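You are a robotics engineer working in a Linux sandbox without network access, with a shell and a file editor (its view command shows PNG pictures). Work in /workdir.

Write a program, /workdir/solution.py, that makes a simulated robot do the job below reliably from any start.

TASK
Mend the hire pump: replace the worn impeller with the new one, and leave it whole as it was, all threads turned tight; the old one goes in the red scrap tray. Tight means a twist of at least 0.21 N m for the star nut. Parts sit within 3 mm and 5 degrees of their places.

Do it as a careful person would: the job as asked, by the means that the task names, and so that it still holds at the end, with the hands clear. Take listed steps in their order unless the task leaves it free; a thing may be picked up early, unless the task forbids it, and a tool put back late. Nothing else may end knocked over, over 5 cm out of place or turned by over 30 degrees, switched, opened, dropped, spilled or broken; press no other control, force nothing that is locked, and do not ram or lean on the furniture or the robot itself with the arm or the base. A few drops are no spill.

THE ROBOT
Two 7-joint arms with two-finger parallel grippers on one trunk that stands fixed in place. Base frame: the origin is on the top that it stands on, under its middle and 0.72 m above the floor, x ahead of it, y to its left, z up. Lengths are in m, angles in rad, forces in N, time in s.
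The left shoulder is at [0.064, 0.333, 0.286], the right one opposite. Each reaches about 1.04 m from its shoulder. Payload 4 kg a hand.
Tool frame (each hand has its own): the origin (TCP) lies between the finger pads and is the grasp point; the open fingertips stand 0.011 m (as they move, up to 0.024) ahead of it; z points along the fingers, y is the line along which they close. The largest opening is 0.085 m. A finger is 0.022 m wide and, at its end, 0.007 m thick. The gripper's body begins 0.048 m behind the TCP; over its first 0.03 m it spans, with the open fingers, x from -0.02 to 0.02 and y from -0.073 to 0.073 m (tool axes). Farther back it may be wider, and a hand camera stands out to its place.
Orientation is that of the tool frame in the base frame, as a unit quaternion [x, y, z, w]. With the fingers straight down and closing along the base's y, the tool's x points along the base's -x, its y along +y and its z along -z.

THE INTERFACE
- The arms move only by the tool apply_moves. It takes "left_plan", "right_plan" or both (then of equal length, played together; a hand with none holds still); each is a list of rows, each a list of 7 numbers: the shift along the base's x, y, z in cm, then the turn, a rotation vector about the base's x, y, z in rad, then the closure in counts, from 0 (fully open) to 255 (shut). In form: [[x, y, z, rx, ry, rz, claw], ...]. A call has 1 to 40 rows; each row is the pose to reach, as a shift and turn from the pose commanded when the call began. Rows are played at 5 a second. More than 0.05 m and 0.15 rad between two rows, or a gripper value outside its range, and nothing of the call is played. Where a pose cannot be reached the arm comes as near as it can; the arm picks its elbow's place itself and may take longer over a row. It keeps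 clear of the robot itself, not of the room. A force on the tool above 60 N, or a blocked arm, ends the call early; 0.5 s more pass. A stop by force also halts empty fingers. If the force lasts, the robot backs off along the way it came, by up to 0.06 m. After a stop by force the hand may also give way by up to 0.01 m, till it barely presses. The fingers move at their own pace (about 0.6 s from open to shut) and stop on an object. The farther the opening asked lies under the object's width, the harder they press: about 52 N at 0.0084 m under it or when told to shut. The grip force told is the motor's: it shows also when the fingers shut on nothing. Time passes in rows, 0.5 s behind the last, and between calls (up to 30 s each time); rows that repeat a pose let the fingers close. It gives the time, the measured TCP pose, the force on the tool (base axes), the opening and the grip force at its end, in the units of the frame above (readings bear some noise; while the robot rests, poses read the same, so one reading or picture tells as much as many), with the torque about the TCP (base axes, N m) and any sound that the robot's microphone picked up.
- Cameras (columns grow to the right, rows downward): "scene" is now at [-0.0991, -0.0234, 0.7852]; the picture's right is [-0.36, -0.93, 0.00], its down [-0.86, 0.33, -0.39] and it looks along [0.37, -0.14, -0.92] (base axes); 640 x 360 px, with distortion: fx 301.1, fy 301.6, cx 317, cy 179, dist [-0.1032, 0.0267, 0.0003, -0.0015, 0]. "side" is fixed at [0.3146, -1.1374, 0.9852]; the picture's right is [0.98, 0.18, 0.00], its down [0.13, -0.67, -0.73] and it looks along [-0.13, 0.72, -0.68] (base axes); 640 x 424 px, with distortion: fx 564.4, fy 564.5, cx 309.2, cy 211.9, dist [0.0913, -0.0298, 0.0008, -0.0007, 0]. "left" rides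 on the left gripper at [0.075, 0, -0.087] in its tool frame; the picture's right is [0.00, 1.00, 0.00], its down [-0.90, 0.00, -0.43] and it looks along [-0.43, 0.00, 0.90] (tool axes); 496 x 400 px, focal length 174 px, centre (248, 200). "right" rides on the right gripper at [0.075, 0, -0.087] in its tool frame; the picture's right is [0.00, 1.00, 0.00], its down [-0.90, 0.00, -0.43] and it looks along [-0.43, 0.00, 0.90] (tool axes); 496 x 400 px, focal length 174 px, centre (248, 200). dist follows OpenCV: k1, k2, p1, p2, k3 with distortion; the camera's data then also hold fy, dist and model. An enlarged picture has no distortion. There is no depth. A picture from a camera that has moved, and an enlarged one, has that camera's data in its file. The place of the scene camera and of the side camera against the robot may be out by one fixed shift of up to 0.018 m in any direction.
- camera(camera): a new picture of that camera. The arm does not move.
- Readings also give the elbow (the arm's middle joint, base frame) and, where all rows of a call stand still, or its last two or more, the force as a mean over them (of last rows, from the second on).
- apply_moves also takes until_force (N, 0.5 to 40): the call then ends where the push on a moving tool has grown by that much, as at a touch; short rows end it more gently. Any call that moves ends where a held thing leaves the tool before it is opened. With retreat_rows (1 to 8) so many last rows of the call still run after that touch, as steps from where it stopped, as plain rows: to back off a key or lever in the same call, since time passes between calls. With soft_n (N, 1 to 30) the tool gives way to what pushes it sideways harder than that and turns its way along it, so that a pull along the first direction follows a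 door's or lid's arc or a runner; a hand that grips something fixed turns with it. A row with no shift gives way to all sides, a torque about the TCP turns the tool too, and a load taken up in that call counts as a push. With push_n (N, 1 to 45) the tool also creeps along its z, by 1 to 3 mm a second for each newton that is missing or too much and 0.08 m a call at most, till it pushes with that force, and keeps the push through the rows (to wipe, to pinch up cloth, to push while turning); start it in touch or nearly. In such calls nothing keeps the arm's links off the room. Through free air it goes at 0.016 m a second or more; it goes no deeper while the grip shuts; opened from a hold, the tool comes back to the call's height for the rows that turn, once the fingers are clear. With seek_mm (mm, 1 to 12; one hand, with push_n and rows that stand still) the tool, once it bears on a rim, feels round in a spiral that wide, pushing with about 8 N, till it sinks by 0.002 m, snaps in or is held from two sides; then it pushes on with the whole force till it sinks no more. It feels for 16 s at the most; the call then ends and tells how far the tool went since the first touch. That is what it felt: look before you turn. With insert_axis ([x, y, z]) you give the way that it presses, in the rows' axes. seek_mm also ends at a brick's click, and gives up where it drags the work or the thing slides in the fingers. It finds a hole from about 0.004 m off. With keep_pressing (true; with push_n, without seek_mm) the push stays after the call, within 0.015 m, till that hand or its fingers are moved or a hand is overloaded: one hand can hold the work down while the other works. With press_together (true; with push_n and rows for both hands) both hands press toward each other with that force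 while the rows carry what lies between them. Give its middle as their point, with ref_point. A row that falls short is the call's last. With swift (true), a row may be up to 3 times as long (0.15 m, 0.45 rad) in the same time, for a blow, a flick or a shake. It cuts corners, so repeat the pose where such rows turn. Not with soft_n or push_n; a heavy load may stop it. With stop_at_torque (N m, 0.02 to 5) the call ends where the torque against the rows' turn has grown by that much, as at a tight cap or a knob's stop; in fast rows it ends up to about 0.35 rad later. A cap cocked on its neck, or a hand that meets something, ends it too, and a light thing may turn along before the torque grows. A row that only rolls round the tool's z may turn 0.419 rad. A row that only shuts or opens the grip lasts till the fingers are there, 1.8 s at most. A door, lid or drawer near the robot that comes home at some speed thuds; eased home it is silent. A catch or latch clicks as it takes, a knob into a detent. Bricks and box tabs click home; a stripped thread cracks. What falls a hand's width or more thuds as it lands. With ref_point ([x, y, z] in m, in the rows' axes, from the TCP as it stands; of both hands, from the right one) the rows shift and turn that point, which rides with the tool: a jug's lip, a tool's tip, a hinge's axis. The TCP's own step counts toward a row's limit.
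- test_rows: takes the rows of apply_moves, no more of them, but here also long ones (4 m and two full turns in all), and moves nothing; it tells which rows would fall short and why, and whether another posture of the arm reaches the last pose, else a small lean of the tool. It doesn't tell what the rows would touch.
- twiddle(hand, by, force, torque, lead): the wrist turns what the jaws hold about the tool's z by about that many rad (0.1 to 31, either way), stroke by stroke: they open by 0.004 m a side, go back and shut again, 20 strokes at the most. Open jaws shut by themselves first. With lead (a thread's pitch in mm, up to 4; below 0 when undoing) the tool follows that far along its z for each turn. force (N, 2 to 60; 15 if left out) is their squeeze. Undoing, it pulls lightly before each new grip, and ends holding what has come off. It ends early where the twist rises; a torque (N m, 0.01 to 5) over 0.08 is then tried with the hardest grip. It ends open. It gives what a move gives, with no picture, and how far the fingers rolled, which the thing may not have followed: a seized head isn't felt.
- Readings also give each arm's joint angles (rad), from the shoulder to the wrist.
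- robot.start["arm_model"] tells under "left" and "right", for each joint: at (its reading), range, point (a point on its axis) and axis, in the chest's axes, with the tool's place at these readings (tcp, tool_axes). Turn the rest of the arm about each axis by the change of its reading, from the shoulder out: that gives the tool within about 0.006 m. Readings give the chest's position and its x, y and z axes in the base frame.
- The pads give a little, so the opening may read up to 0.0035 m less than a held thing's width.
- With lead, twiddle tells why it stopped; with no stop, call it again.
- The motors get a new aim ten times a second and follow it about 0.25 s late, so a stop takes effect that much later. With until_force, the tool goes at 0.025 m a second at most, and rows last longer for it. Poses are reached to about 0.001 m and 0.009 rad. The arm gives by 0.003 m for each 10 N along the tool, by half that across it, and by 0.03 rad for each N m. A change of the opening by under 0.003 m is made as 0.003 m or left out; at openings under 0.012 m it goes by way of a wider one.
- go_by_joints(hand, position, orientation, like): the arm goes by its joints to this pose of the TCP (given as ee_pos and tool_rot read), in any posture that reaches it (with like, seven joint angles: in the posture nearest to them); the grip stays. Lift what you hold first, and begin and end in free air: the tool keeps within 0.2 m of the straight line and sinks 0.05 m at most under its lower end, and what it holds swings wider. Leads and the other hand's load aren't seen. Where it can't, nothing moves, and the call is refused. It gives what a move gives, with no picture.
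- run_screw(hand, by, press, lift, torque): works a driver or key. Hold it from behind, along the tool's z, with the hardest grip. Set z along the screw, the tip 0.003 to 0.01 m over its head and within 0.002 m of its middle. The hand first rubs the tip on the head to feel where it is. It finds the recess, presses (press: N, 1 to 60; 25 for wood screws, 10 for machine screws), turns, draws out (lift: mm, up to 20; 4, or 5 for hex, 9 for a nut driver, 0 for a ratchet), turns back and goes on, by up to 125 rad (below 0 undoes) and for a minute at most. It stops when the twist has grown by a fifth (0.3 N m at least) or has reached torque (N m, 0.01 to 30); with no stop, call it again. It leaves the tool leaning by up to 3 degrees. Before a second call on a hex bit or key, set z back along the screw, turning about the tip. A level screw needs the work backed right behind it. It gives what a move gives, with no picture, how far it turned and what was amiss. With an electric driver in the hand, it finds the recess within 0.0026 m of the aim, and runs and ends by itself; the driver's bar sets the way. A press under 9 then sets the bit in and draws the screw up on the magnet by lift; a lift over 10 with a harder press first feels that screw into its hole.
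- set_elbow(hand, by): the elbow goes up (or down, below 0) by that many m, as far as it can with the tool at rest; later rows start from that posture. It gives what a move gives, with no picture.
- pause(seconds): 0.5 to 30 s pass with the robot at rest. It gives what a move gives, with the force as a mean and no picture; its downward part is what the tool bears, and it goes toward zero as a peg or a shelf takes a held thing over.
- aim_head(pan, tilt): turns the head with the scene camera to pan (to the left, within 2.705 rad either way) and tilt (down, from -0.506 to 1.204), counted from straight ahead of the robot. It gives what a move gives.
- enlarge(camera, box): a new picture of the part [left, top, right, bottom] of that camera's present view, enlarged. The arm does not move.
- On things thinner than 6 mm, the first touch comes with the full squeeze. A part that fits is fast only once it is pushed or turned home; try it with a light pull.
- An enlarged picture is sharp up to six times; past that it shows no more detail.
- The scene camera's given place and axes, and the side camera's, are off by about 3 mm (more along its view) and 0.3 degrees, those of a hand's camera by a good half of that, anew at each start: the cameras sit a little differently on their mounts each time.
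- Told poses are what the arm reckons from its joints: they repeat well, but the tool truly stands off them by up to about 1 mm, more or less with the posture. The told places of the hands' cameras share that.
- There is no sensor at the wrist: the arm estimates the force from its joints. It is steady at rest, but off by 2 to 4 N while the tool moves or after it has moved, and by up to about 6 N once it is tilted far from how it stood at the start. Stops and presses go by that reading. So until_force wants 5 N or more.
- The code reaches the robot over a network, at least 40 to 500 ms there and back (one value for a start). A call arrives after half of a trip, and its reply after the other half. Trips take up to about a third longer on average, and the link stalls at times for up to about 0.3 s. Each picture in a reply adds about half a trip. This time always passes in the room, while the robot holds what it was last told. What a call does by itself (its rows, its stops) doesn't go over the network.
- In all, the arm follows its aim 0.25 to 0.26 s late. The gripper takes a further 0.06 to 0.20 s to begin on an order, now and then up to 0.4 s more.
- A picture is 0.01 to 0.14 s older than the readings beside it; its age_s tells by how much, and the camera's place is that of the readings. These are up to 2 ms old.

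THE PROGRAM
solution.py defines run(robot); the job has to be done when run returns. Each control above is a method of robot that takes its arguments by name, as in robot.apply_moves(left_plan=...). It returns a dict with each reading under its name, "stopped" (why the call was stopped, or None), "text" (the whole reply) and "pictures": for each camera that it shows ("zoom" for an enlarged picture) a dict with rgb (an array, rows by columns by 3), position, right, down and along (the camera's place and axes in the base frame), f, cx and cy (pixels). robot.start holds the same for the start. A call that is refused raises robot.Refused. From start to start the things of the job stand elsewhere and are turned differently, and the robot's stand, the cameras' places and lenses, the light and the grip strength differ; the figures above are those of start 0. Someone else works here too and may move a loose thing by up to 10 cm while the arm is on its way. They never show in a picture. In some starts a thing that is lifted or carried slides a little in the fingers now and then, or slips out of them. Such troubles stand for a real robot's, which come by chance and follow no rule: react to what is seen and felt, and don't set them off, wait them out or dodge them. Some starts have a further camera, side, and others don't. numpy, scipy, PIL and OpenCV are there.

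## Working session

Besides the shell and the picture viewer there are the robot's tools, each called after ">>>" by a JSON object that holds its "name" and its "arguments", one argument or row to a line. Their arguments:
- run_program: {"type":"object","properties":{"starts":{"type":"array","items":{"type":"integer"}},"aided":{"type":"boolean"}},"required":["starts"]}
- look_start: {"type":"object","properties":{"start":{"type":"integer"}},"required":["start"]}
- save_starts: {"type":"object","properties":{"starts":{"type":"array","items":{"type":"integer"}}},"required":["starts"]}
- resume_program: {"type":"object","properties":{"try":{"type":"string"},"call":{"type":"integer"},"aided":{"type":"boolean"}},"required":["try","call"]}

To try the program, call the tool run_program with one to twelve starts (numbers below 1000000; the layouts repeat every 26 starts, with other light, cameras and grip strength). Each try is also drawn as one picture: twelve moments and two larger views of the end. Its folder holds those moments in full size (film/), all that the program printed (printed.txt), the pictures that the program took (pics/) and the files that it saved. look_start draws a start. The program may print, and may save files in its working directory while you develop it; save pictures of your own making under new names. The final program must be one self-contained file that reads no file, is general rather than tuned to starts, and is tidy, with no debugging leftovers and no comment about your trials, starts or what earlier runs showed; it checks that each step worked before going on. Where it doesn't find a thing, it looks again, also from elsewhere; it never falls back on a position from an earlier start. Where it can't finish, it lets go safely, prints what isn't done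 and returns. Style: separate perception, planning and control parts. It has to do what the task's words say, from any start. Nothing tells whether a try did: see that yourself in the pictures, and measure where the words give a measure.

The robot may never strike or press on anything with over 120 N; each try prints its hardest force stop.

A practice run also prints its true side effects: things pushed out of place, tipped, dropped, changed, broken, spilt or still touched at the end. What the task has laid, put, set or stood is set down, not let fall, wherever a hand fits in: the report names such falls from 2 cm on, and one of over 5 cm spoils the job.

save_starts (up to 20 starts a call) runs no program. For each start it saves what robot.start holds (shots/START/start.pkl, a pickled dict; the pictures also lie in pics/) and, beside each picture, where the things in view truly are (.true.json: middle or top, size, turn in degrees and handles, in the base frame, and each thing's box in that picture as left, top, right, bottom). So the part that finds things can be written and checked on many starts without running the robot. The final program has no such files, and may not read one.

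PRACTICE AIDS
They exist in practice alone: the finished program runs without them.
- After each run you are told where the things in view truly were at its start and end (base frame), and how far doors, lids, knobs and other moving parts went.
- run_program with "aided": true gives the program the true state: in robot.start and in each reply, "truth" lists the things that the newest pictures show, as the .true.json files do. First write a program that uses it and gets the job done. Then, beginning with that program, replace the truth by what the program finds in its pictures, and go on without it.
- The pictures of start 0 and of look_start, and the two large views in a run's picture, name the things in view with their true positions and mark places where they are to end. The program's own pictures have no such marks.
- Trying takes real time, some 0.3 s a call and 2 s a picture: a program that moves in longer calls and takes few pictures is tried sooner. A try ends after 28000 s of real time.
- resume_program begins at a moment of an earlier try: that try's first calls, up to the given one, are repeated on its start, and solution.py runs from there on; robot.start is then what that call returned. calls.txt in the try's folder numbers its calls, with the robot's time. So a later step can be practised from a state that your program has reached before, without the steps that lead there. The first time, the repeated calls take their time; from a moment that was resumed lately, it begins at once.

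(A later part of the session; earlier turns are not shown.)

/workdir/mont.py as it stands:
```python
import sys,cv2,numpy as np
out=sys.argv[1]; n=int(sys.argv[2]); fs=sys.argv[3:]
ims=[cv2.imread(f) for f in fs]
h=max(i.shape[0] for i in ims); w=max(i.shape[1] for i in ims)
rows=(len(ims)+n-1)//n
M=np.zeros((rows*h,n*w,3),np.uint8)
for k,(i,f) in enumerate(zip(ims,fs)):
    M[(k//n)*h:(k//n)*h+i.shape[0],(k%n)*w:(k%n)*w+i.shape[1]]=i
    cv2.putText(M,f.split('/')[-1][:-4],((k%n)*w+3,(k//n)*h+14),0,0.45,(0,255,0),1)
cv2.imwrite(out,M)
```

View /workdir/pics/m.png

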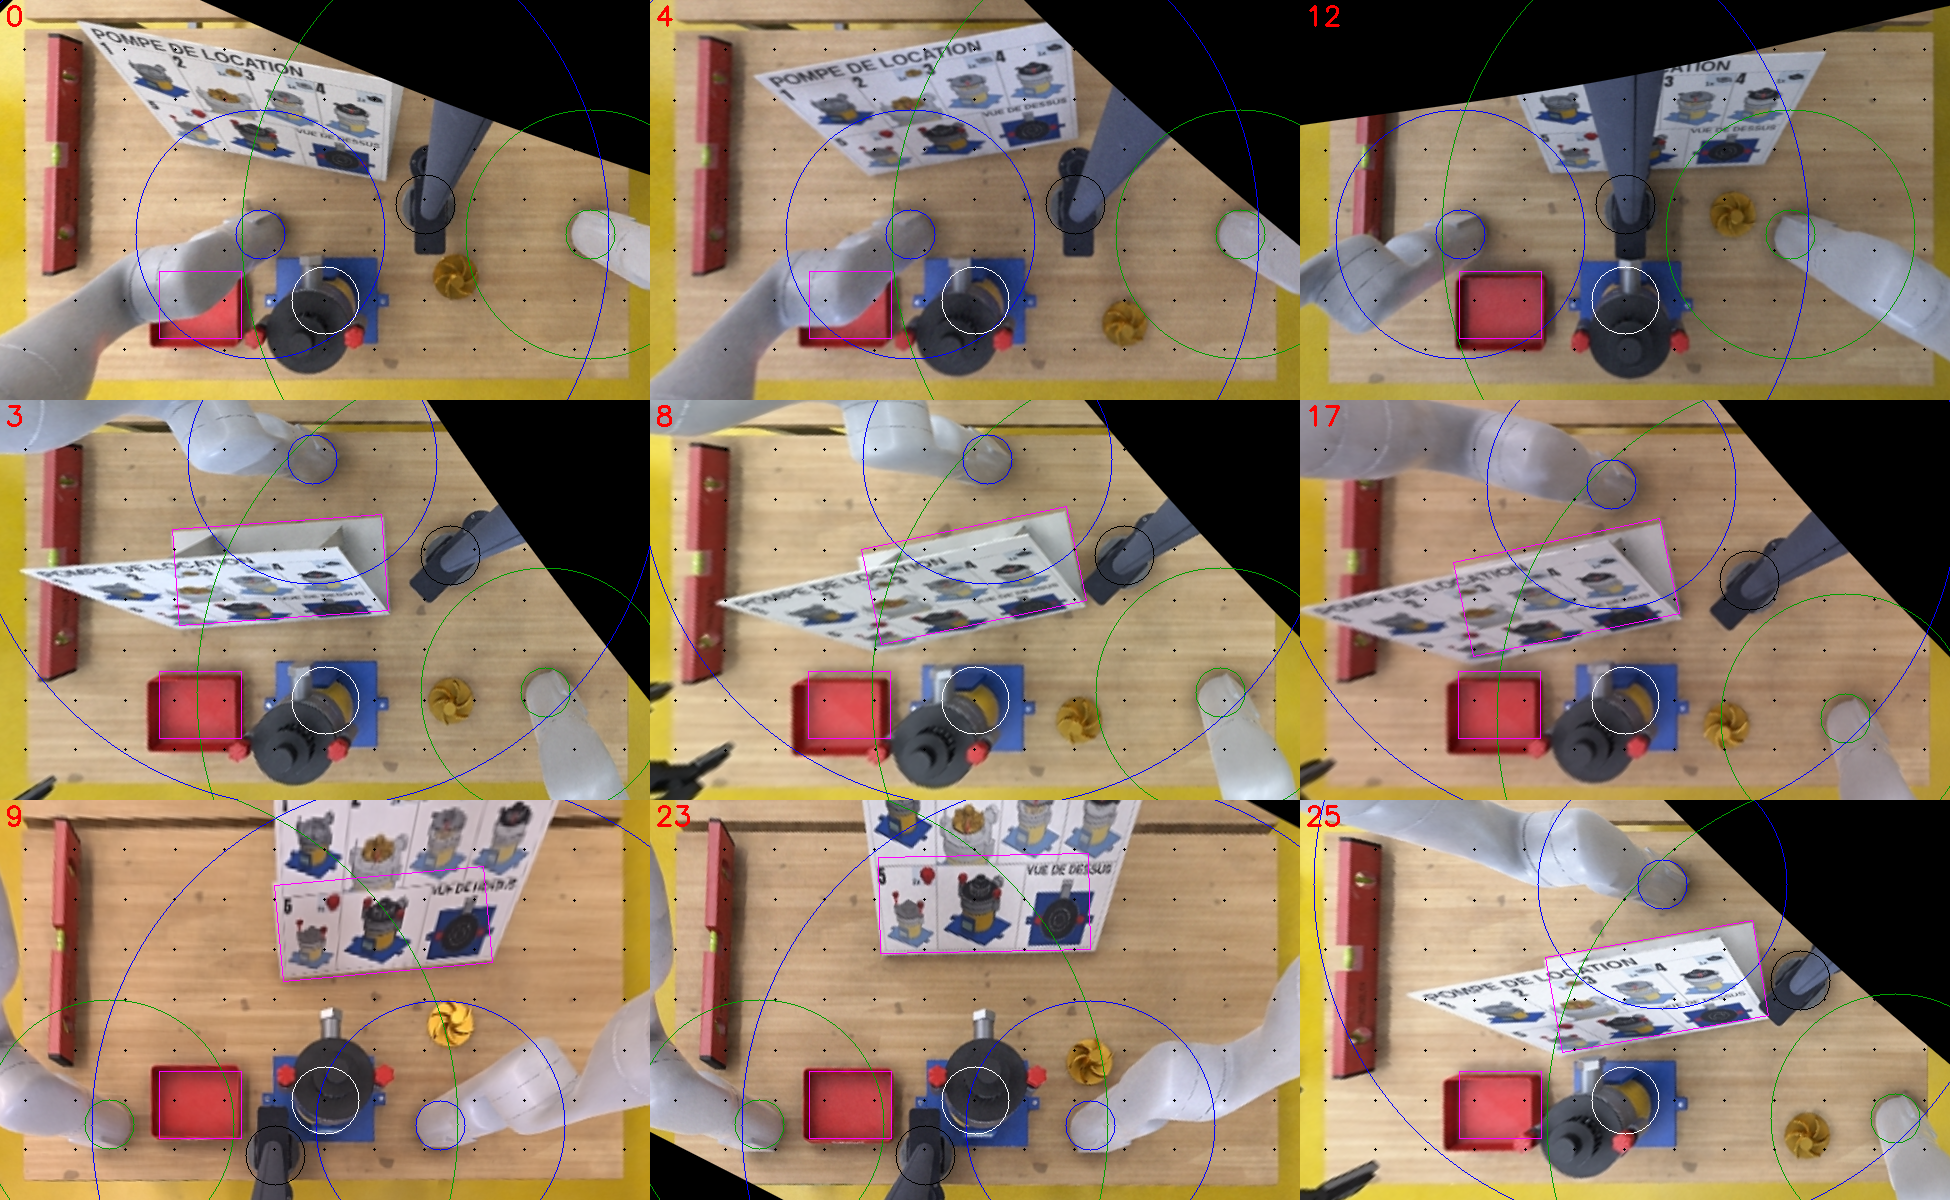

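```bash
cd /workdir; cat > devlib.py <<'E'
import numpy as np, cv2, time, pickle
from scipy.spatial.transform import Rotation as Rot
np.set_printoptions(precision=4,suppress=True,linewidth=160)
def down(psi): return Rot.from_euler('z',psi).as_matrix()@np.diag([-1.,1,-1])
def rz(a): return Rot.from_euler('z',a).as_matrix()
def cw(w): return int(round(255*(1-w/0.0853)))
D=np.radians
def truth(r,*names):
    for t in r.get('truth',[]):
        if not names or t['name'] in names: print('   T',t['name'],t.get('centre',t.get('top')),t['size'],'yaw',t['yaw'],'tilt',t.get('tilt'),t.get('foot_top_z'))
def tget(r,name,near=None):
    L=[t for t in r.get('truth',[]) if t['name']==name]
    if near is not None: L.sort(key=lambda t:np.linalg.norm(np.array(t['centre'][:2])-near[:2]))
    return L[0]
class Dev:
    def __init__(s,robot):
        s.r=robot; s.st=robot.start; s.dt=0
        if 'left_ee_pos' not in s.st: s.st=robot.pause(seconds=0.5)
        s.claw={h:(cw(s.st[h+'_width']) if s.st[h+'_gripper_force']<5 else min(255,cw(s.st[h+'_width']-0.01))) for h in('left','right')}
        s.cmd={h:s.pose(h) for h in('left','right')}; s.n=0
    def call(s,name,**k):
        t=time.time(); r=getattr(s.r,name)(**k); s.n+=1
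        if 'left_ee_pos' in r: s.st=r
        s.dt=time.time()-t
        return r
    def pose(s,h): return np.array(s.st[h+'_ee_pos']),Rot.from_quat(s.st[h+'_tool_rot']).as_matrix()
    def show(s,h,tag=''):
        p,R=s.pose(h); st=s.st; pc,Rc=s.cmd[h]
        extra=[l for l in st['text'].split('\n') if not l.startswith(('left_','right_','chest','head','clock','left joints','right joints'))]
        f=lambda a,n:'['+' '.join('%.*f'%(n,x) for x in a)+']'
        print('#%d'%s.n,tag,'t%.1f'%st['clock'],f(p*1000,1),'yaw%.1f'%np.degrees(np.arctan2(-R[0,1],R[1,1])),'e',f((p-pc)*1000,1),f(Rot.from_matrix(R@Rc.T).as_rotvec()*1000,0),'F',f(st[h+'_force'],1),'M',f(st[h+'_moment'],2),'w%.1f'%(st[h+'_width']*1000),'%.0f'%st[h+'_gripper_force'],'q',f(st[h+'_joint angles'],2),st['stopped'] or '',extra or '','r%.0f'%s.dt)
    def play(s,h,rows,tag='play',**k):
        r=s.call('apply_moves',**{h+'_plan':[[float(x) for x in q[:6]]+[int(q[6])] for q in rows]},**k); s.claw[h]=rows[-1][6]
        p,R=s.cmd[h]; s.cmd[h]=(p+np.array(rows[-1][:3])/100,Rot.from_rotvec(rows[-1][3:6]).as_matrix()@R)
        if tag: s.show(h,tag)
        if r['stopped'] or 'push_n' in k or 'soft_n' in k: s.cmd[h]=(s.pose(h)[0],s.cmd[h][1] if 'stop_at_torque' not in k else s.pose(h)[1])
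        return r
    def go(s,h,p1,R1=None,step=0.04,claw=None,tag='go',dwell=0,**k):
        p0,R0=s.cmd[h]
        if R1 is None: R1=R0
        d=np.array(p1)-p0; rv=Rot.from_matrix(R1@R0.T).as_rotvec()
        n=int(max(1,np.ceil(np.linalg.norm(d)/step),np.ceil(np.linalg.norm(rv)/0.14)))
        c=s.claw[h] if claw is None else claw
        rows=[[*d*100*i/n,*rv*i/n,c] for i in range(1,n+1)]
        return s.play(h,rows+[rows[-1]]*dwell,tag,**k)
    def rel(s,h,d,step=0.04,tag='rel',**k):
        return s.go(h,s.cmd[h][0]+np.array(d),None,step,tag=tag,**k)
    def roll(s,h,a,per=0.4,dz=0,tag='roll',**k):
        n=int(np.ceil(abs(a)/per))
        return s.play(h,[[0,0,100*dz*i/n,0,0,a*i/n,s.claw[h]] for i in range(1,n+1)],tag,**k)
    def grip(s,h,w,tag='grip'):
        return s.play(h,[[0,0,0,0,0,0,cw(w)]],tag)
    def cam(s,cam): return s.call('camera',camera=cam)
    def zoom(s,cam,box):
        return s.call('enlarge',camera=cam,box=[int(b) for b in box])['pictures']['zoom']
E
cat > solution.py <<'E'
import sys; sys.path.insert(0,'/workdir')
from devlib import *
def run(robot):
    d=Dev(robot); h='left'
    n=np.array([0.327,0.083,0.26])
    d.go(h,n,down(D(135)))
    d.play(h,[[0]*7]*3,'dwell')
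    d.roll(h,-D(90),0.4)
    for per in (0.4,0.25,0.15):
        d.roll(h,D(180),per); d.roll(h,-D(180),per)
    d.roll(h,-D(30))
    for per in (0.4,0.2):
        d.roll(h,D(240),per); d.roll(h,-D(240),per)
    d.roll(h,-D(30))
    for per in (0.4,0.2):
        d.roll(h,D(300),per); d.roll(h,-D(300),per)
    d.roll(h,D(150))
    d.call('set_elbow',hand=h,by=0.3); d.show(h,'elbow')
    for k in range(8): d.rel(h,[0.0003,0,0])
    for k in range(5): d.rel(h,[0,0.0003,0])
    for k in range(5): d.rel(h,[-0.0003,0,0],dwell=3)
    for k in range(3): d.rel(h,[0,0,-0.02],step=0.005)
E
```

```text
(no output)
```

>>> {"name": "run_program", "arguments": {
  "starts": [3]
}}

```text
start 3: the program ran to its end; ended at 93 s after 42 calls; force stops 0; side effects: none; picture: runs/008_start3/film.png
truly, at the start (base frame, m): wear plate middle [0.382, 0.028, 0.146], turned 135.0 degrees; strainer middle [0.382, 0.028, 0.163], turned 135.0 degrees; new impeller middle [0.204, 0.199, 0.018], turned 94.0 degrees; star nut middle [0.437, -0.027, 0.155], turned 135.0 degrees; star nut middle [0.327, 0.083, 0.155], turned 135.0 degrees; scrap top [0.566, -0.141, 0.004], turned 135.0 degrees; leaflet middle [0.261, -0.219, 0.133], turned 139.0 degrees; red scrap tray middle [0.566, -0.141, 0.015], turned 135.0 degrees
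truly, at the end (base frame, m): wear plate middle [0.382, 0.028, 0.146], turned 135.0 degrees; strainer middle [0.382, 0.028, 0.163], turned 135.0 degrees; new impeller middle [0.204, 0.199, 0.018], turned 94.0 degrees; star nut middle [0.437, -0.027, 0.155], turned 135.0 degrees; star nut middle [0.327, 0.083, 0.155], turned 135.0 degrees; scrap top [0.566, -0.141, 0.004], turned 135.0 degrees; leaflet middle [0.261, -0.219, 0.133], turned 139.0 degrees; red scrap tray middle [0.566, -0.141, 0.015], turned 135.0 degrees
0.8] M [0.02 0.12 0.01] w85.3 0 q [0.85 0.19 0.13 1.81 -0.03 1.15 0.07]   r1
#28 rel t78.1 [329.0 82.8 259.8] yaw135.0 e [-0.1 -0.2 -0.2] [0 0 -0] F [0.4 -0.6 0.8] M [0.03 0.10 0.01] w85.3 0 q [0.85 0.18 0.13 1.81 -0.03 1.15 0.07]   r1
#29 rel t78.9 [329.0 82.8 259.8] yaw135.0 e [-0.4 -0.2 -0.2] [-1 -2 -0] F [0.4 -0.6 0.8] M [0.04 0.10 0.01] w85.3 0 q [0.85 0.18 0.13 1.81 -0.03 1.15 0.07]   r1
#30 rel t79.6 [329.1 83.9 260.0] yaw135.1 e [-0.3 0.6 0.0] [-1 -2 1] F [-0.6 -0.6 0.6] M [0.02 -0.03 -0.02] w85.3 0 q [0.85 0.18 0.13 1.81 -0.03 1.15 0.08]   r1
#31 rel t80.4 [329.1 83.8 260.0] yaw135.0 e [-0.3 0.2 0.0] [-1 -2 -0] F [-0.6 -0.6 0.6] M [0.02 -0.03 -0.02] w85.3 0 q [0.85 0.18 0.13 1.81 -0.03 1.15 0.08]   r1
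#32 rel t81.1 [329.0 83.8 260.0] yaw135.0 e [-0.4 -0.1 0.0] [-1 -2 -0] F [-0.7 -0.6 0.6] M [0.03 -0.05 -0.01] w85.3 0 q [0.85 0.18 0.13 1.81 -0.03 1.15 0.08]   r1
#33 rel t81.8 [329.0 83.8 260.0] yaw135.0 e [-0.4 -0.4 0.0] [-1 -2 -0] F [-0.6 -0.6 0.6] M [0.02 -0.04 -0.03] w85.3 0 q [0.85 0.18 0.13 1.81 -0.03 1.15 0.08]   r1
#34 rel t82.6 [329.4 84.6 259.7] yaw135.0 e [-0.0 0.1 -0.3] [-1 -2 -0] F [-1.7 -0.1 1.7] M [0.02 -0.16 -0.02] w85.3 0 q [0.85 0.18 0.13 1.81 -0.03 1.14 0.08]   r1
#35 rel t83.9 [329.4 84.6 259.7] yaw135.0 e [0.3 0.1 -0.3] [-1 -2 -0] F [-1.7 -0.1 1.7] M [0.01 -0.17 0.00] w85.3 0 q [0.85 0.18 0.13 1.81 -0.03 1.14 0.08]   r1
#36 rel t85.3 [329.4 84.5 259.7] yaw135.0 e [0.6 0.0 -0.3] [-1 -2 -0] F [-1.7 -0.2 1.6] M [0.03 -0.17 -0.02] w85.3 0 q [0.85 0.18 0.13 1.81 -0.03 1.14 0.08]   r1
#37 rel t86.6 [328.4 84.9 259.6] yaw135.0 e [-0.1 0.4 -0.4] [-1 -2 -0] F [-1.4 -1.0 -0.1] M [0.18 -0.17 0.01] w85.3 0 q [0.85 0.18 0.13 1.82 -0.03 1.14 0.08]   r1
#38 rel t88.0 [328.3 84.9 259.5] yaw135.0 e [0.1 0.4 -0.5] [-1 -2 -0] F [-1.4 -0.9 -0.1] M [0.19 -0.17 0.00] w85.3 0 q [0.85 0.18 0.13 1.82 -0.03 1.14 0.08]   r1
#39 rel t89.3 [328.4 84.9 259.5] yaw135.0 e [0.5 0.4 -0.5] [-1 -2 -0] F [-1.4 -0.9 -0.2] M [0.17 -0.16 0.01] w85.3 0 q [0.85 0.18 0.13 1.82 -0.03 1.14 0.08]   r1
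#40 rel t90.7 [328.5 84.9 239.7] yaw135.1 e [0.6 0.4 -0.3] [0 0 1] F [-1.4 -2.3 -0.1] M [0.40 -0.11 0.01] w85.3 0 q [0.84 0.20 0.13 1.86 -0.03 1.08 0.08]   r1
#41 rel t92.0 [328.2 84.9 219.6] yaw135.0 e [0.3 0.4 -0.4] [0 0 -0] F [-1.2 -0.1 0.8] M [-0.05 -0.22 0.01] w85.3 0 q [0.84 0.23 0.13 1.90 -0.03 1.01 0.08]   r1
#42 rel t93.4 [327.8 84.9 199.8] yaw135.0 e [-0.1 0.4 -0.2] [0 0 -0] F [-1.3 0.6 -0.3] M [-0.19 -0.21 -0.03] w85.3 0 q [0.84 0.26 0.12 1.94 -0.04 0.95 0.09]   r1
```

```bash
cd /workdir; cat $(ls -d runs/* | tail -1)/printed.txt | head -26
```

```text
#1 go t4.0 [326.9 83.3 259.3] yaw135.0 e [-0.1 0.3 -0.7] [6 4 -0] F [-2.1 -1.4 0.9] M [0.27 -0.30 -0.14] w85.3 0 q [0.64 0.20 -0.13 1.80 0.03 1.15 0.01]   r3
#2 dwell t5.1 [327.2 83.3 260.2] yaw135.0 e [0.2 0.3 0.2] [4 0 -0] F [-2.0 -1.3 0.8] M [0.25 -0.29 -0.15] w85.3 0 q [0.64 0.19 -0.13 1.80 0.03 1.15 0.01]   r1
#3 roll t6.9 [327.8 82.9 260.5] yaw45.0 e [0.8 -0.1 0.5] [-3 -3 0] F [-2.1 0.0 0.1] M [0.10 -0.20 -0.02] w85.3 0 q [-0.17 0.46 -1.30 1.79 0.47 1.25 1.10]   r2
#4 roll t10.0 [326.7 82.9 259.9] yaw-134.9 e [-0.3 -0.1 -0.1] [-2 -1 2] F [-1.2 -0.8 0.2] M [0.12 -0.19 -0.05] w85.3 0 q [1.56 0.26 1.02 1.84 -0.24 1.18 -1.25]   r3
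#5 roll t13.1 [327.3 83.5 260.4] yaw45.0 e [0.3 0.5 0.4] [-1 -3 0] F [-0.1 0.0 -0.7] M [0.05 -0.07 -0.09] w85.3 0 q [-0.17 0.47 -1.31 1.79 0.48 1.25 1.09]   r3
#6 roll t16.3 [326.9 82.7 260.1] yaw-135.0 e [-0.1 -0.3 0.1] [-3 1 0] F [-1.1 0.1 0.0] M [-0.01 -0.12 -0.01] w85.3 0 q [1.36 0.21 0.75 1.83 -0.16 1.16 -1.35]   r3
#7 roll t19.5 [326.9 82.8 259.8] yaw44.9 e [-0.1 -0.2 -0.2] [-3 3 -1] F [-1.5 -1.4 0.2] M [0.08 -0.26 -0.10] w85.3 0 q [-0.13 0.42 -1.21 1.78 0.41 1.23 1.17]   r3
#8 roll t24.2 [326.9 83.5 259.6] yaw-134.6 e [-0.1 0.5 -0.4] [-2 -1 7] F [-0.8 -0.8 -0.1] M [0.06 -0.18 -0.01] w85.3 0 q [0.35 0.21 -0.47 1.80 0.11 1.15 -1.65]   r4
#9 roll t29.0 [327.3 83.0 260.0] yaw44.8 e [0.3 0.0 0.0] [-2 -1 -4] F [0.6 -0.9 -1.1] M [0.13 0.17 -0.01] w85.3 0 q [-0.13 0.42 -1.21 1.78 0.41 1.23 1.17]   r4
#10 roll t29.9 [327.2 83.1 259.6] yaw14.8 e [0.2 0.1 -0.4] [-4 -1 -3] F [-1.5 0.0 1.0] M [0.03 -0.25 -0.08] w85.3 0 q [-0.19 0.53 -1.39 1.79 0.54 1.29 1.55]   r1
#11 roll t33.8 [326.5 82.0 260.6] yaw-104.7 e [-0.5 -1.0 0.6] [-4 -8 5] F [0.5 -0.5 0.1] M [0.17 0.12 0.02] w85.3 0 q [1.79 0.71 1.77 1.85 -0.70 1.48 -1.20]   r3
#12 roll t37.6 [327.8 83.0 260.6] yaw14.9 e [0.8 0.0 0.6] [-6 -3 -1] F [-0.9 -0.3 0.2] M [-0.01 -0.12 -0.03] w85.3 0 q [-0.20 0.53 -1.40 1.79 0.55 1.29 1.55]   r3
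#13 roll t42.3 [326.6 83.3 260.1] yaw-104.9 e [-0.4 0.3 0.1] [-3 0 2] F [-1.5 -0.6 0.7] M [0.12 -0.17 -0.16] w85.3 0 q [0.41 0.21 -0.40 1.80 0.08 1.15 -2.15]   r4
#14 roll t47.1 [327.2 83.7 260.1] yaw14.9 e [0.2 0.7 0.1] [-0 2 -1] F [-2.7 -0.5 0.3] M [0.09 -0.37 0.06] w85.3 0 q [-0.19 0.52 -1.37 1.78 0.53 1.29 1.57]   r4
#15 roll t48.0 [327.0 83.6 260.4] yaw-15.1 e [0.0 0.6 0.4] [-3 4 -1] F [-1.3 -2.3 1.0] M [0.41 -0.16 -0.02] w85.3 0 q [-0.21 0.62 -1.51 1.78 0.64 1.36 1.97]   r1
#16 roll t52.9 [326.7 83.3 259.9] yaw-74.9 e [-0.3 0.3 -0.1] [3 0 2] F [-1.8 -1.2 0.9] M [0.18 -0.24 -0.05] w85.3 0 q [1.77 0.73 1.77 1.84 -0.71 1.50 -1.71]   r4
#17 roll t57.5 [326.9 83.4 260.0] yaw-15.1 e [-0.1 0.4 0.0] [-1 -4 -1] F [-0.7 -0.6 0.5] M [0.15 0.00 -0.03] w85.3 0 q [-0.20 0.75 -1.65 1.79 0.75 1.46 1.83]   r4
#18 roll t63.5 [326.7 83.5 260.1] yaw-74.8 e [-0.3 0.5 0.1] [2 -1 4] F [-0.9 -0.3 0.7] M [0.07 -0.07 0.02] w85.3 0 q [0.43 0.21 -0.38 1.80 0.09 1.15 -2.67]   r5
#19 roll t69.4 [327.4 83.0 260.5] yaw-15.2 e [0.4 0.0 0.5] [-4 -1 -3] F [-1.6 0.3 -0.8] M [-0.06 -0.24 -0.08] w85.3 0 q [-0.20 0.73 -1.63 1.78 0.74 1.45 1.85]   r5
#20 roll t72.0 [327.2 82.5 259.8] yaw135.3 e [0.2 -0.5 -0.2] [-1 -2 6] F [-0.9 -0.2 1.0] M [0.00 -0.11 0.01] w85.3 0 q [0.86 0.18 0.14 1.81 -0.03 1.14 0.07]   r3
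#21 elbow t72.9 [327.2 83.0 260.1] yaw135.0 e [0.2 0.0 0.1] [-1 -2 -0] F [-0.5 -0.8 1.3] M [0.06 -0.07 -0.01] w85.3 0 q [0.85 0.18 0.13 1.82 -0.03 1.14 0.07]  ['left hand out of reach, approached as far as the arm can: row 1'] r1
#22 rel t73.6 [327.2 83.0 260.0] yaw135.0 e [-0.1 0.0 0.0] [-1 -2 -0] F [-0.5 -0.8 1.2] M [0.05 -0.06 -0.01] w85.3 0 q [0.85 0.18 0.13 1.82 -0.03 1.14 0.07]   r1
#23 rel t74.4 [327.2 83.0 260.0] yaw135.0 e [-0.4 0.0 0.0] [-1 -2 -0] F [-0.6 -0.7 1.3] M [0.06 -0.07 -0.01] w85.3 0 q [0.85 0.18 0.13 1.82 -0.03 1.14 0.07]   r1
#24 rel t75.1 [328.0 83.0 259.8] yaw135.0 e [0.1 0.0 -0.2] [0 0 -0] F [-0.3 -0.5 0.9] M [0.03 -0.02 0.00] w85.3 0 q [0.85 0.18 0.13 1.81 -0.03 1.15 0.07]   r1
#25 rel t75.9 [327.9 82.9 259.9] yaw135.0 e [-0.3 -0.1 -0.1] [-1 -2 -0] F [-0.3 -0.6 0.9] M [0.05 -0.03 0.01] w85.3 0 q [0.85 0.18 0.13 1.81 -0.03 1.15 0.07]   r1
#26 rel t76.6 [327.9 82.9 259.9] yaw135.0 e [-0.6 -0.1 -0.1] [-1 -2 -0] F [-0.2 -0.5 0.9] M [0.04 -0.01 0.00] w85.3 0 q [0.85 0.18 0.13 1.81 -0.03 1.15 0.07]   r1
```

```bash
cd /workdir; cat >> devlib.py <<'E'
BASE={'left':np.array([0.06,0.33]),'right':np.array([0.06,-0.33])}
def neutral(h,p):
    e=np.array(p[:2])-BASE[h]; return np.arctan2(e[1],e[0])+np.pi
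def wrap(a): return (a+np.pi)%(2*np.pi)-np.pi
def yawof(R): return np.arctan2(-R[0,1],R[1,1])
def travel(d,h,p,psi,z=None,**k):
    p0,R0=d.cmd[h]; p=np.array(p,float)
    if z is not None and z>p0[2]+1e-3: d.go(h,[p0[0],p0[1],z],tag=None); p0,R0=d.cmd[h]
    top=p.copy(); top[2]=p0[2]
    a=(neutral(h,p)-wrap(neutral(h,p)-psi))-(neutral(h,p0)-wrap(neutral(h,p0)-yawof(R0)))
    a=wrap(neutral(h,p)-neutral(h,p0))+wrap(psi-neutral(h,p))-wrap(yawof(R0)-neutral(h,p0))
    n=int(max(1,np.ceil(np.linalg.norm(top-p0)/0.045),np.ceil(abs(a)/0.145)))
    c=k.pop('claw',d.claw[h])
    d.play(h,[[*((top-p0)*100*i/n),0,0,a*i/n,c] for i in range(1,n+1)],'travel')
    return d.go(h,p,down(psi),**k)
def unscrew(d,h,n,flat):
    psi=neutral(h,n)-D(120); psi+=wrap(6*(flat-psi))/6
    travel(d,h,[n[0],n[1],0.25],psi,z=0.25,claw=cw(0.042))
    d.go(h,[n[0],n[1],0.172],step=0.03)
    A=D(240)
    print(d.r.test_rows(**{h+'_plan':[[0,0,0,0,0,A*i/6,0] for i in range(1,7)]})['text']); d.n+=1
    for k in range(14):
        d.grip(h,0.02,None); d.roll(h,A,dz=0.001*A/6.283,tag='roll' if k in(0,8) else None)
        if k>=7:
            z0=d.pose(h)[0][2]; d.rel(h,[0,0,0.004],step=0.002,tag='pull')
            if d.pose(h)[0][2]-z0>0.0028: break
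            d.rel(h,[0,0,-0.004])
        d.grip(h,0.042,None); d.roll(h,-A,tag=None)
    d.go(h,[n[0],n[1],0.25],step=0.03)
E
cat > solution.py <<'E'
import sys; sys.path.insert(0,'/workdir')
from devlib import *
def run(robot):
    d=Dev(robot); h='left'
    travel(d,'right',[0.3,-0.6,0.42],neutral('right',[0.3,-0.6])-D(90))
    c=np.array([0.11,-0.1,0.]); u=np.array([0,-1.,0]); 
    for n,spot in ((c-0.078*u,[0.42,0.28]),(c+0.078*u,[0.48,0.28])):
        unscrew(d,h,n,D(-90+30))
        travel(d,h,spot+[0.04],neutral(h,spot))
        d.go(h,spot+[0.025],step=0.003,until_force=5); r=d.cam(h); truth(r,'star nut')
        d.grip(h,0.05); d.rel(h,[0,0,0.05]); r=d.cam(h); truth(r,'star nut'); d.zoom(h,[186,150,310,250])
    travel(d,h,c+[0,0,0.25],D(180),z=0.26,claw=cw(0.06)); d.cam(h); d.zoom(h,[148,100,348,260])
    d.go(h,c+[0,0,0.197]); d.grip(h,0.0); r=d.cam(h); truth(r,'strainer')
    d.rel(h,[0,0,0.06],step=0.01); r=d.cam(h); truth(r,'strainer')
    spot=[0.29,0.12]
    travel(d,h,spot+[0.07],D(180)); d.go(h,spot+[0.05],step=0.003,until_force=5); d.grip(h,0.06); d.rel(h,[0,0,0.06]); r=d.cam(h); truth(r,'strainer')
    travel(d,h,c+[0,0,0.22],D(180),z=0.26,claw=cw(0.07)); d.cam(h); d.zoom(h,[148,100,348,260])
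E
```

```text
(no output)
```

>>> {"name": "run_program", "arguments": {
  "starts": [9],
  "aided": true
}}

```text
start 9: the program ran to its end; ended at 265 s after 136 calls; force stops 0; side effects: none; picture: runs/009_start9/film.png
truly, at the start (base frame, m): wear plate middle [0.11, -0.1, 0.146], turned -90.0 degrees; strainer middle [0.11, -0.1, 0.163], turned -90.0 degrees; new impeller middle [0.257, -0.352, 0.018], turned -111.0 degrees; star nut middle [0.11, -0.022, 0.155], turned -90.0 degrees; star nut middle [0.11, -0.178, 0.155], turned -90.0 degrees; scrap top [0.1, 0.15, 0.004], turned -90.0 degrees; leaflet middle [0.462, -0.217, 0.133], turned -85.0 degrees
truly, at the end (base frame, m): wear plate middle [0.11, -0.1, 0.146], turned -90.0 degrees; strainer middle [0.29, 0.119, 0.024], turned -90.0 degrees; new impeller middle [0.257, -0.352, 0.018], turned -111.0 degrees; star nut middle [0.42, 0.28, 0.012], turned 87.0 degrees; star nut middle [0.479, 0.28, 0.012], turned 74.0 degrees; worn impeller middle [0.11, -0.1, 0.132], turned -90.0 degrees; scrap top [0.1, 0.15, 0.004], turned -90.0 degrees; red scrap tray middle [0.1, 0.15, 0.015], turned -90.0 degrees; leaflet middle [0.462, -0.217, 0.133], turned -85.0 degrees
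.1] [-4 0 -4] F [1.0 0.9 0.6] M [-0.09 0.18 -0.01] w60.4 0 q [1.89 0.37 0.62 1.62 -0.23 1.22 -1.22]   r3
#118 go t246.1 [110.7 -100.4 250.6] yaw179.8 e [0.7 -0.4 0.6] [-2 0 -4] F [0.1 0.2 -0.6] M [0.04 -0.15 0.04] w60.4 0 q [1.89 0.38 0.62 1.64 -0.23 1.20 -1.22]   r1
#121 go t248.1 [109.7 -100.7 197.6] yaw179.8 e [-0.3 -0.7 0.6] [-4 0 -4] F [1.2 -0.1 -0.8] M [0.03 0.23 0.18] w60.4 0 q [1.86 0.44 0.58 1.74 -0.27 1.04 -1.18]   r1
#122 grip t249.3 [109.7 -100.7 197.5] yaw179.8 e [-0.3 -0.7 0.5] [-2 0 -4] F [0.8 -0.3 -0.2] M [0.15 0.19 0.19] w38.0 41 q [1.86 0.44 0.58 1.74 -0.27 1.05 -1.18]   r2
   T strainer [0.11, -0.101, 0.163] [0.184, 0.136, 0.048] yaw -90.0 tilt 0 [0.139, 0.187]
#124 rel t251.2 [110.2 -100.3 257.5] yaw179.8 e [0.2 -0.3 0.5] [-2 0 -4] F [1.5 0.1 -1.2] M [-0.07 0.16 0.15] w38.0 40 q [1.90 0.37 0.63 1.62 -0.23 1.22 -1.22]   r2
   T strainer [0.11, -0.101, 0.224] [0.184, 0.136, 0.048] yaw -90.0 tilt 0 [0.2, 0.248]
#126 travel t253.5 [290.1 119.5 257.2] yaw179.8 e [0.1 -0.5 0.2] [-2 0 -4] F [0.4 -0.8 -1.9] M [-0.02 0.12 0.16] w38.0 41 q [1.48 0.07 0.80 1.98 -0.06 1.11 -0.65]   r3
#127 go t255.1 [289.3 118.9 69.7] yaw179.8 e [-0.7 -1.1 -0.3] [-2 0 -4] F [0.5 0.4 -0.7] M [-0.04 0.12 0.14] w38.0 40 q [1.20 0.49 0.61 2.29 -0.59 0.51 -0.12]   r2
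#128 go t257.0 [291.0 119.2 58.0] yaw179.8 e [1.0 -0.8 8.0] [-4 -2 -4] F [0.7 -0.3 0.1] M [0.09 0.15 0.16] w38.0 41 q [1.16 0.52 0.56 2.29 -0.63 0.47 -0.08] stopped in row 7 (left hand): the force on the tool changed by as much as was asked; the commanded pose now lies on the row's line, as far along as the tool got ["stopped in row 7 (left hand): the force on the tool changed by as much as was asked; the commanded pose now lies on the row's line, as far along as the tool got"] r3
#129 grip t258.2 [290.1 119.3 58.0] yaw179.8 e [-0.9 0.1 0.0] [-2 0 -4] F [1.0 -0.6 0.0] M [0.07 0.07 0.26] w59.6 0 q [1.16 0.52 0.56 2.29 -0.63 0.47 -0.08]   r1
#130 rel t259.2 [289.9 119.8 117.7] yaw179.8 e [-1.1 0.6 -0.3] [-6 -2 -4] F [0.6 0.5 -0.9] M [0.03 0.07 0.04] w59.6 0 q [1.31 0.37 0.74 2.24 -0.41 0.66 -0.27]   r1
   T strainer [0.29, 0.119, 0.024] [0.184, 0.136, 0.048] yaw -90.0 tilt 0 [0.0, 0.048]
#133 travel t263.4 [109.9 -99.6 259.5] yaw179.9 e [-0.1 0.4 -0.5] [2 -0 -2] F [0.2 0.2 0.1] M [0.07 0.05 0.13] w69.6 0 q [1.91 0.38 0.65 1.62 -0.24 1.23 -1.22]   r2
#134 go t265.2 [108.7 -99.7 220.4] yaw179.9 e [-1.3 0.3 0.4] [2 -0 -2] F [0.4 -0.4 -0.6] M [0.04 0.08 0.07] w69.6 0 q [1.90 0.41 0.62 1.70 -0.27 1.12 -1.19]   r1
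```

```bash
cd /workdir; R=$(ls -d runs/* | tail -1); head -c 5500 $R/printed.txt; ls $R/pics/*.png | tr '\n' ' '
```

```text
#1 travel t1.8 [300.0 -601.3 434.7] yaw41.7 e [0.0 -1.3 -0.5] [-2 1 1] F [0.1 -0.6 0.5] M [0.13 0.04 -0.11] w85.2 0 q [-1.04 0.13 -0.24 1.31 0.03 1.70 -1.60]   r2
#2 go t2.6 [299.7 -600.7 420.1] yaw41.6 e [-0.3 -0.7 0.1] [-1 2 -1] F [1.0 -1.6 0.3] M [0.33 0.14 -0.04] w85.2 0 q [-1.04 0.12 -0.23 1.37 0.03 1.65 -1.60]   r1
#3 travel t5.5 [110.7 -22.0 400.3] yaw0.1 e [0.7 0.0 0.1] [-2 2 2] F [0.2 -0.3 -0.5] M [0.03 0.06 0.06] w42.0 0 q [1.21 0.11 -0.25 1.45 0.02 1.59 1.69]   r2
#4 go t6.9 [110.8 -22.0 249.6] yaw0.1 e [0.8 0.0 -0.4] [2 4 2] F [1.7 0.8 -0.5] M [-0.05 0.20 0.23] w41.6 0 q [1.25 0.19 -0.20 1.85 0.04 1.11 1.67]   r1
#5 go t8.3 [110.7 -21.9 171.9] yaw-0.0 e [0.7 0.1 -0.1] [-0 2 0] F [0.9 0.3 0.6] M [-0.14 0.21 0.28] w42.0 0 q [1.26 0.30 -0.21 2.00 0.08 0.85 1.63]   r1
every row is in reach
#8 roll t13.3 [109.6 -22.6 172.8] yaw-120.1 e [-0.4 -0.6 0.1] [-1 6 -2] F [-0.4 0.8 0.2] M [0.20 0.47 0.15] w30.0 36 q [2.40 0.81 1.63 2.03 -0.85 1.30 -1.49]   r9
#37 pull t81.7 [110.0 -22.0 177.7] yaw-119.8 e [0.0 0.0 -3.6] [-7 0 3] F [3.9 1.6 -11.9] M [-0.25 0.00 0.18] w29.6 37 q [2.41 0.81 1.65 2.03 -0.85 1.31 -1.49]   r2
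#38 rel t82.5 [110.0 -22.0 177.7] yaw-119.7 e [0.0 0.0 0.4] [-8 -2 4] F [2.9 4.2 -1.9] M [-0.22 -0.06 0.22] w29.6 36 q [2.41 0.81 1.65 2.03 -0.85 1.31 -1.50]   r2
#42 roll t92.3 [109.8 -22.2 178.4] yaw-119.8 e [-0.2 -0.2 0.4] [-10 1 3] F [4.7 3.1 -2.6] M [-0.13 -0.01 0.24] w29.6 36 q [2.41 0.81 1.66 2.03 -0.85 1.31 -1.49]   r5
#43 pull t93.5 [109.7 -22.3 178.5] yaw-119.7 e [-0.3 -0.3 -3.5] [-9 -1 4] F [5.3 1.0 -12.5] M [-0.15 -0.04 0.24] w29.6 36 q [2.41 0.81 1.66 2.03 -0.85 1.31 -1.49]   r2
#44 rel t94.3 [109.7 -22.3 178.4] yaw-119.7 e [-0.3 -0.3 0.4] [-9 -1 4] F [3.8 3.7 -2.4] M [-0.14 -0.10 0.28] w29.6 37 q [2.41 0.81 1.66 2.03 -0.85 1.31 -1.50]   r2
#49 pull t105.3 [110.3 -21.8 183.0] yaw-120.1 e [0.3 0.2 0.3] [-2 -1 -2] F [1.3 0.3 -0.2] M [-0.18 0.17 0.11] w29.6 37 q [2.41 0.80 1.66 2.02 -0.83 1.32 -1.50]   r2
#50 go t106.5 [109.7 -21.6 250.2] yaw-120.2 e [-0.3 0.4 0.2] [0 0 -3] F [-0.1 -0.1 -0.3] M [0.02 -0.06 0.04] w29.6 37 q [2.48 0.72 1.77 1.89 -0.71 1.46 -1.59]   r2
#51 travel t109.6 [420.2 280.5 250.3] yaw171.9 e [0.2 0.5 0.3] [2 -4 -4] F [0.1 -0.4 0.5] M [0.07 -0.20 0.12] w29.6 37 q [1.03 0.31 1.17 1.86 -0.31 1.17 0.38]   r5
#52 go t112.1 [420.6 280.2 40.1] yaw171.9 e [0.6 0.2 0.1] [2 -4 -4] F [1.3 0.2 -0.1] M [0.00 0.10 0.18] w29.6 37 q [0.68 0.70 0.77 2.15 -0.85 0.63 0.85]   r4
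#53 go t114.1 [420.2 279.5 29.0] yaw171.9 e [0.2 -0.5 4.0] [2 -2 -4] F [1.5 0.6 0.9] M [0.01 0.11 0.20] w29.6 37 q [0.65 0.72 0.73 2.15 -0.89 0.60 0.87] stopped in row 6 (left hand): the force on the tool changed by as much as was asked; the commanded pose now lies on the row's line, as far along as the tool got ["stopped in row 6 (left hand): the force on the tool changed by as much as was asked; the commanded pose now lies on the row's line, as far along as the tool got"] r3
   T star nut [0.42, 0.28, 0.012] [0.03, 0.03, 0.024] yaw 87.0 tilt 1 [0.0, 0.024]
   T star nut [0.11, -0.178, 0.155] [0.03, 0.03, 0.024] yaw -90.0 tilt 0 [0.143, 0.167]
#55 grip t115.9 [420.3 279.4 29.0] yaw171.9 e [0.1 -0.1 0.0] [2 -2 -4] F [1.6 0.3 0.3] M [0.03 0.09 0.20] w49.6 0 q [0.65 0.72 0.73 2.15 -0.89 0.60 0.87]   r2
#56 rel t116.9 [420.0 279.8 79.4] yaw171.9 e [-0.2 0.3 0.4] [2 -6 -4] F [0.0 0.3 0.0] M [0.06 0.01 0.04] w49.6 0 q [0.74 0.61 0.86 2.12 -0.72 0.72 0.74]   r1
   T star nut [0.42, 0.28, 0.012] [0.03, 0.03, 0.024] yaw 87.0 tilt 0 [0.0, 0.024]
   T star nut [0.11, -0.178, 0.155] [0.03, 0.03, 0.024] yaw -90.0 tilt 0 [0.143, 0.167]
#60 travel t123.5 [109.4 -178.3 249.5] yaw-0.1 e [-0.6 -0.3 -0.5] [-2 -2 -2] F [0.1 -0.4 -0.9] M [0.06 0.23 0.18] w42.4 0 q [1.67 0.53 0.32 1.35 -0.17 1.28 1.81]   r4
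#61 go t124.3 [109.7 -177.0 249.7] yaw0.1 e [-0.3 1.0 -0.3] [-4 0 2] F [0.3 1.5 -1.5] M [-0.18 0.21 0.19] w42.4 0 q [1.67 0.52 0.32 1.36 -0.17 1.28 1.81]   r1
#62 go t125.7 [109.8 -177.8 171.9] yaw0.1 e [-0.2 0.2 -0.1] [-4 0 2] F [0.1 0.1 0.4] M [-0.10 0.04 0.13] w42.4 0 q [1.64 0.60 0.28 1.50 -0.18 1.07 1.82]   r1
every row is in reach
#65 roll t131.8 [110.3 -177.8 172.6] yaw-120.2 e [0.3 0.2 -0.1] [3 2 -3] F [0.3 0.0 -0.5] M [-0.14 0.14 0.24] w30.0 37 q [2.00 0.74 0.95 1.50 -0.62 1.23 -2.00]   r11
#94 pull t204.1 [110.0 -177.9 177.6] yaw-120.2 e [0.0 0.1 -3.7] [3 -1 -3] F [1.4 -1.2 -8.5] M [-0.32 0.10 0.12] w30.0 37 q [2.00 0.72 0.93 1.50 -0.60 1.23 -2.03]   r2
#95 rel t204.9 [110.0 -177.9 177.6] yaw-120.2 e [0.0 0.1 0.3] [1 -2 -3] F [0.6 1.1 -0.7] M [-0.28 0.08 0.15] w30.0 37 q [2.00 0.72 0.93 1.50 -0.60 1.23 -2.03]   r1
#99 roll t215.2 [110.2 -177.4 178.7] yaw-120.0 e [0.2 0.6 0.7] [0 0 0] F [0.8 0.3 -0.2] M [0.00 -0.06 0.20] w30.0 36 q [2.00 0.72 0.93 1.50 -0.60 1.22 -2.03]   r6
#100 pull t216.3 [110.2 -177.4 178.7] yaw-120.1 e [0.2 0.6 -3.3] [1 -2 -2] F [0.9 -2.2 -10.2] M [-0.05 -0.06 0.21] w30.0 37 q [1.99 0.72 0.93 1.50 -0.59 1.22 -2.03]   r2
#101 rel t217.2 [110.2 -177.4 178.7] yaw-120.3 e [0.2 0.6 0.7] [2 1 -4] F [0.0 0.6 -0.7] M [-0.01 -0.09 0.20] w30.0 37 q [1.99 0.72 0.93 1.50 -0.59 1.22 -2.03]   r1
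#106 pull t228.8 [110.1 -177.2 182.6] yaw-119.9 e [0.1 0.8 -0.1] [2 4 2] F [0.5 0.6 -1.4] M [-0.15 0.23 -0.05] w30.0 37 q [2.00 0.72 0.95 1.49 -0.61 1.24 -2.02]   r2
#107 go t230.2 [110.0 -177.2 250.7] yaw-119.9 e [0.0 0.8 0.7] [1 3 2] F [1.1 -0.2 -1.0] M [0.09 0.47 0.09] w30.0 37 q [2.00 0.65 0.98 1.37 -0.54 1.40 -2.08]   r2
#108 travel t233.6 [480.3 281.1 249.5] yaw173.3 e [0.3 1.1 -0.5] [-2 4 2] F [0.0 runs/009_start9/pics/000_left.png runs/009_start9/pics/000_right.png runs/009_start9/pics/000_scene.png runs/009_start9/pics/000_side.png runs/009_start9/pics/072_left.png runs/009_start9/pics/075_left.png runs/009_start9/pics/076_zoom.png runs/009_start9/pics/141_left.png runs/009_start9/pics/145_left.png runs/009_start9/pics/146_zoom.png runs/009_start9/pics/150_left.png runs/009_start9/pics/151_zoom.png runs/009_start9/pics/154_left.png runs/009_start9/pics/156_left.png runs/009_start9/pics/163_left.png runs/009_start9/pics/167_left.png runs/009_start9/pics/168_zoom.png 
```

```bash
cd /workdir; R=runs/009_start9/pics; python3 mont.py pics/m.png 3 $R/076_zoom.png $R/151_zoom.png $R/156_left.png $R/163_left.png $R/167_left.png $R/168_zoom.png
```

```text
(no output)
```

View /workdir/pics/m.png

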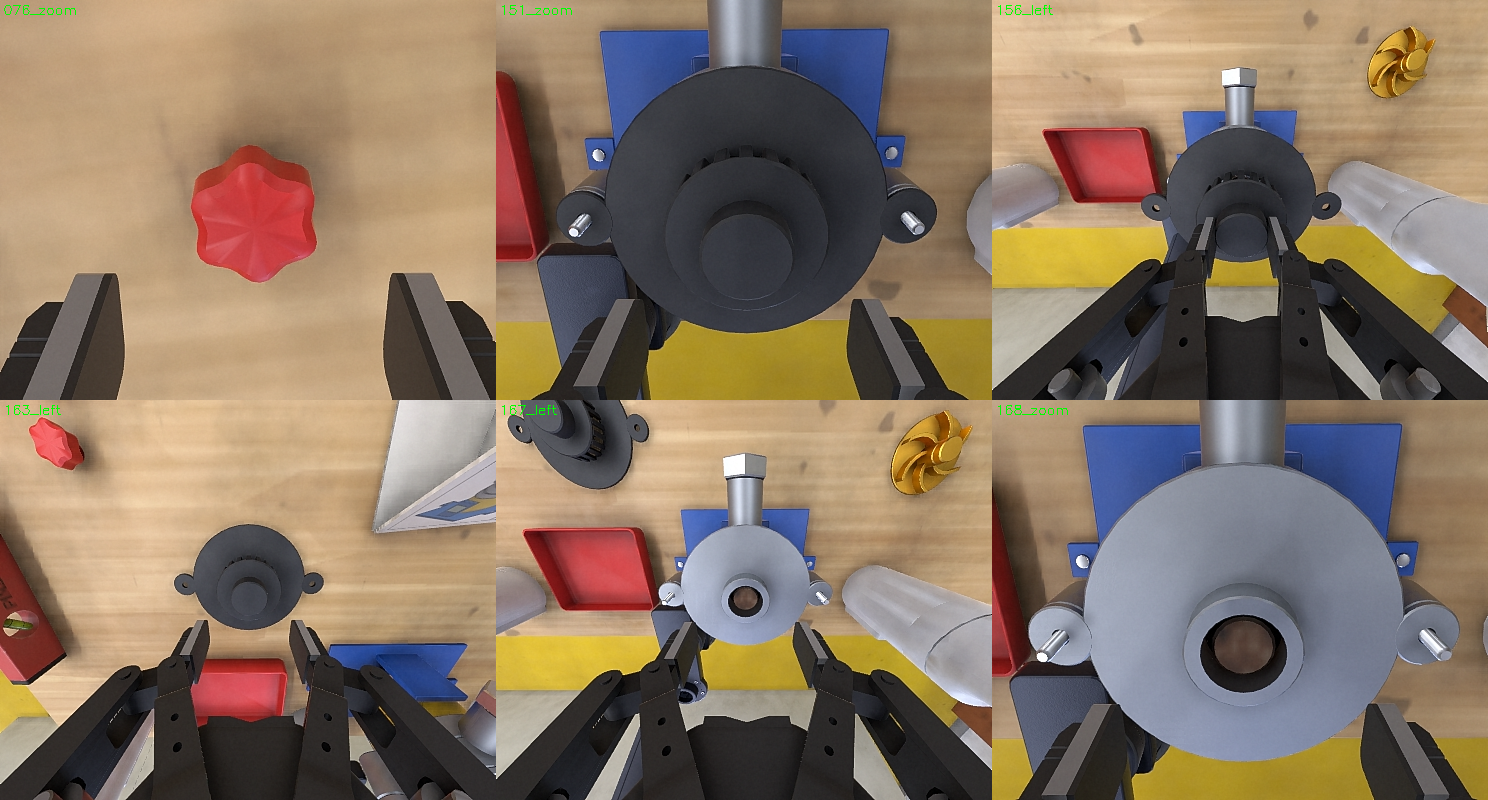

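```bash
cd /workdir; sed -i "s/st\['stopped'\] or '',extra or ''/(st['stopped'] or '')[:90],[e for e in extra if e!=st['stopped']] or ''/" devlib.py; cat > solution.py <<'E'
import sys; sys.path.insert(0,'/workdir')
from devlib import *
def run(robot):
    d=Dev(robot); h='left'
    c=np.array([0.11,-0.1,0.]); u=np.array([0,-1.,0]); 
    d.go(h,c+[0,0,0.165],down(D(180))); d.grip(h,0.0); r=d.cam(h); truth(r,'wear plate')
    d.rel(h,[0,0,0.06],step=0.01); r=d.cam(h); truth(r,'wear plate'); d.zoom(h,[128,100,368,294])
    spot=[0.46,0.1]
    travel(d,h,spot+[0.045],D(180)); d.go(h,spot+[0.025],step=0.003,until_force=5); d.grip(h,0.07); d.rel(h,[0,0,0.06]); r=d.cam(h); truth(r,'wear plate')
    travel(d,h,c+[0,0,0.20],D(180),z=0.26,claw=cw(0.06)); r=d.cam(h); truth(r,'worn impeller'); d.zoom(h,[148,100,348,260])
    d.go(h,c+[0,0,0.162],claw=cw(0.04),step=0.01); d.grip(h,0.0); r=d.cam(h); d.zoom(h,[148,100,348,260])
    d.rel(h,[0,0,0.004],step=0.002); d.rel(h,[0,0,0.006],step=0.002); d.rel(h,[0,0,0.01],step=0.002); r=d.cam(h); truth(r,'worn impeller')
    d.rel(h,[0,0,0.05],step=0.01); r=d.cam(h); truth(r,'worn impeller'); d.zoom(h,[148,100,348,260])
    d.rel(h,[-0.02,0.0,0.06],step=0.02); r=d.cam(h); d.zoom(h,[207,110,289,176]); d.zoom('right',[0,0,496,400])
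E
```

```text
(no output)
```

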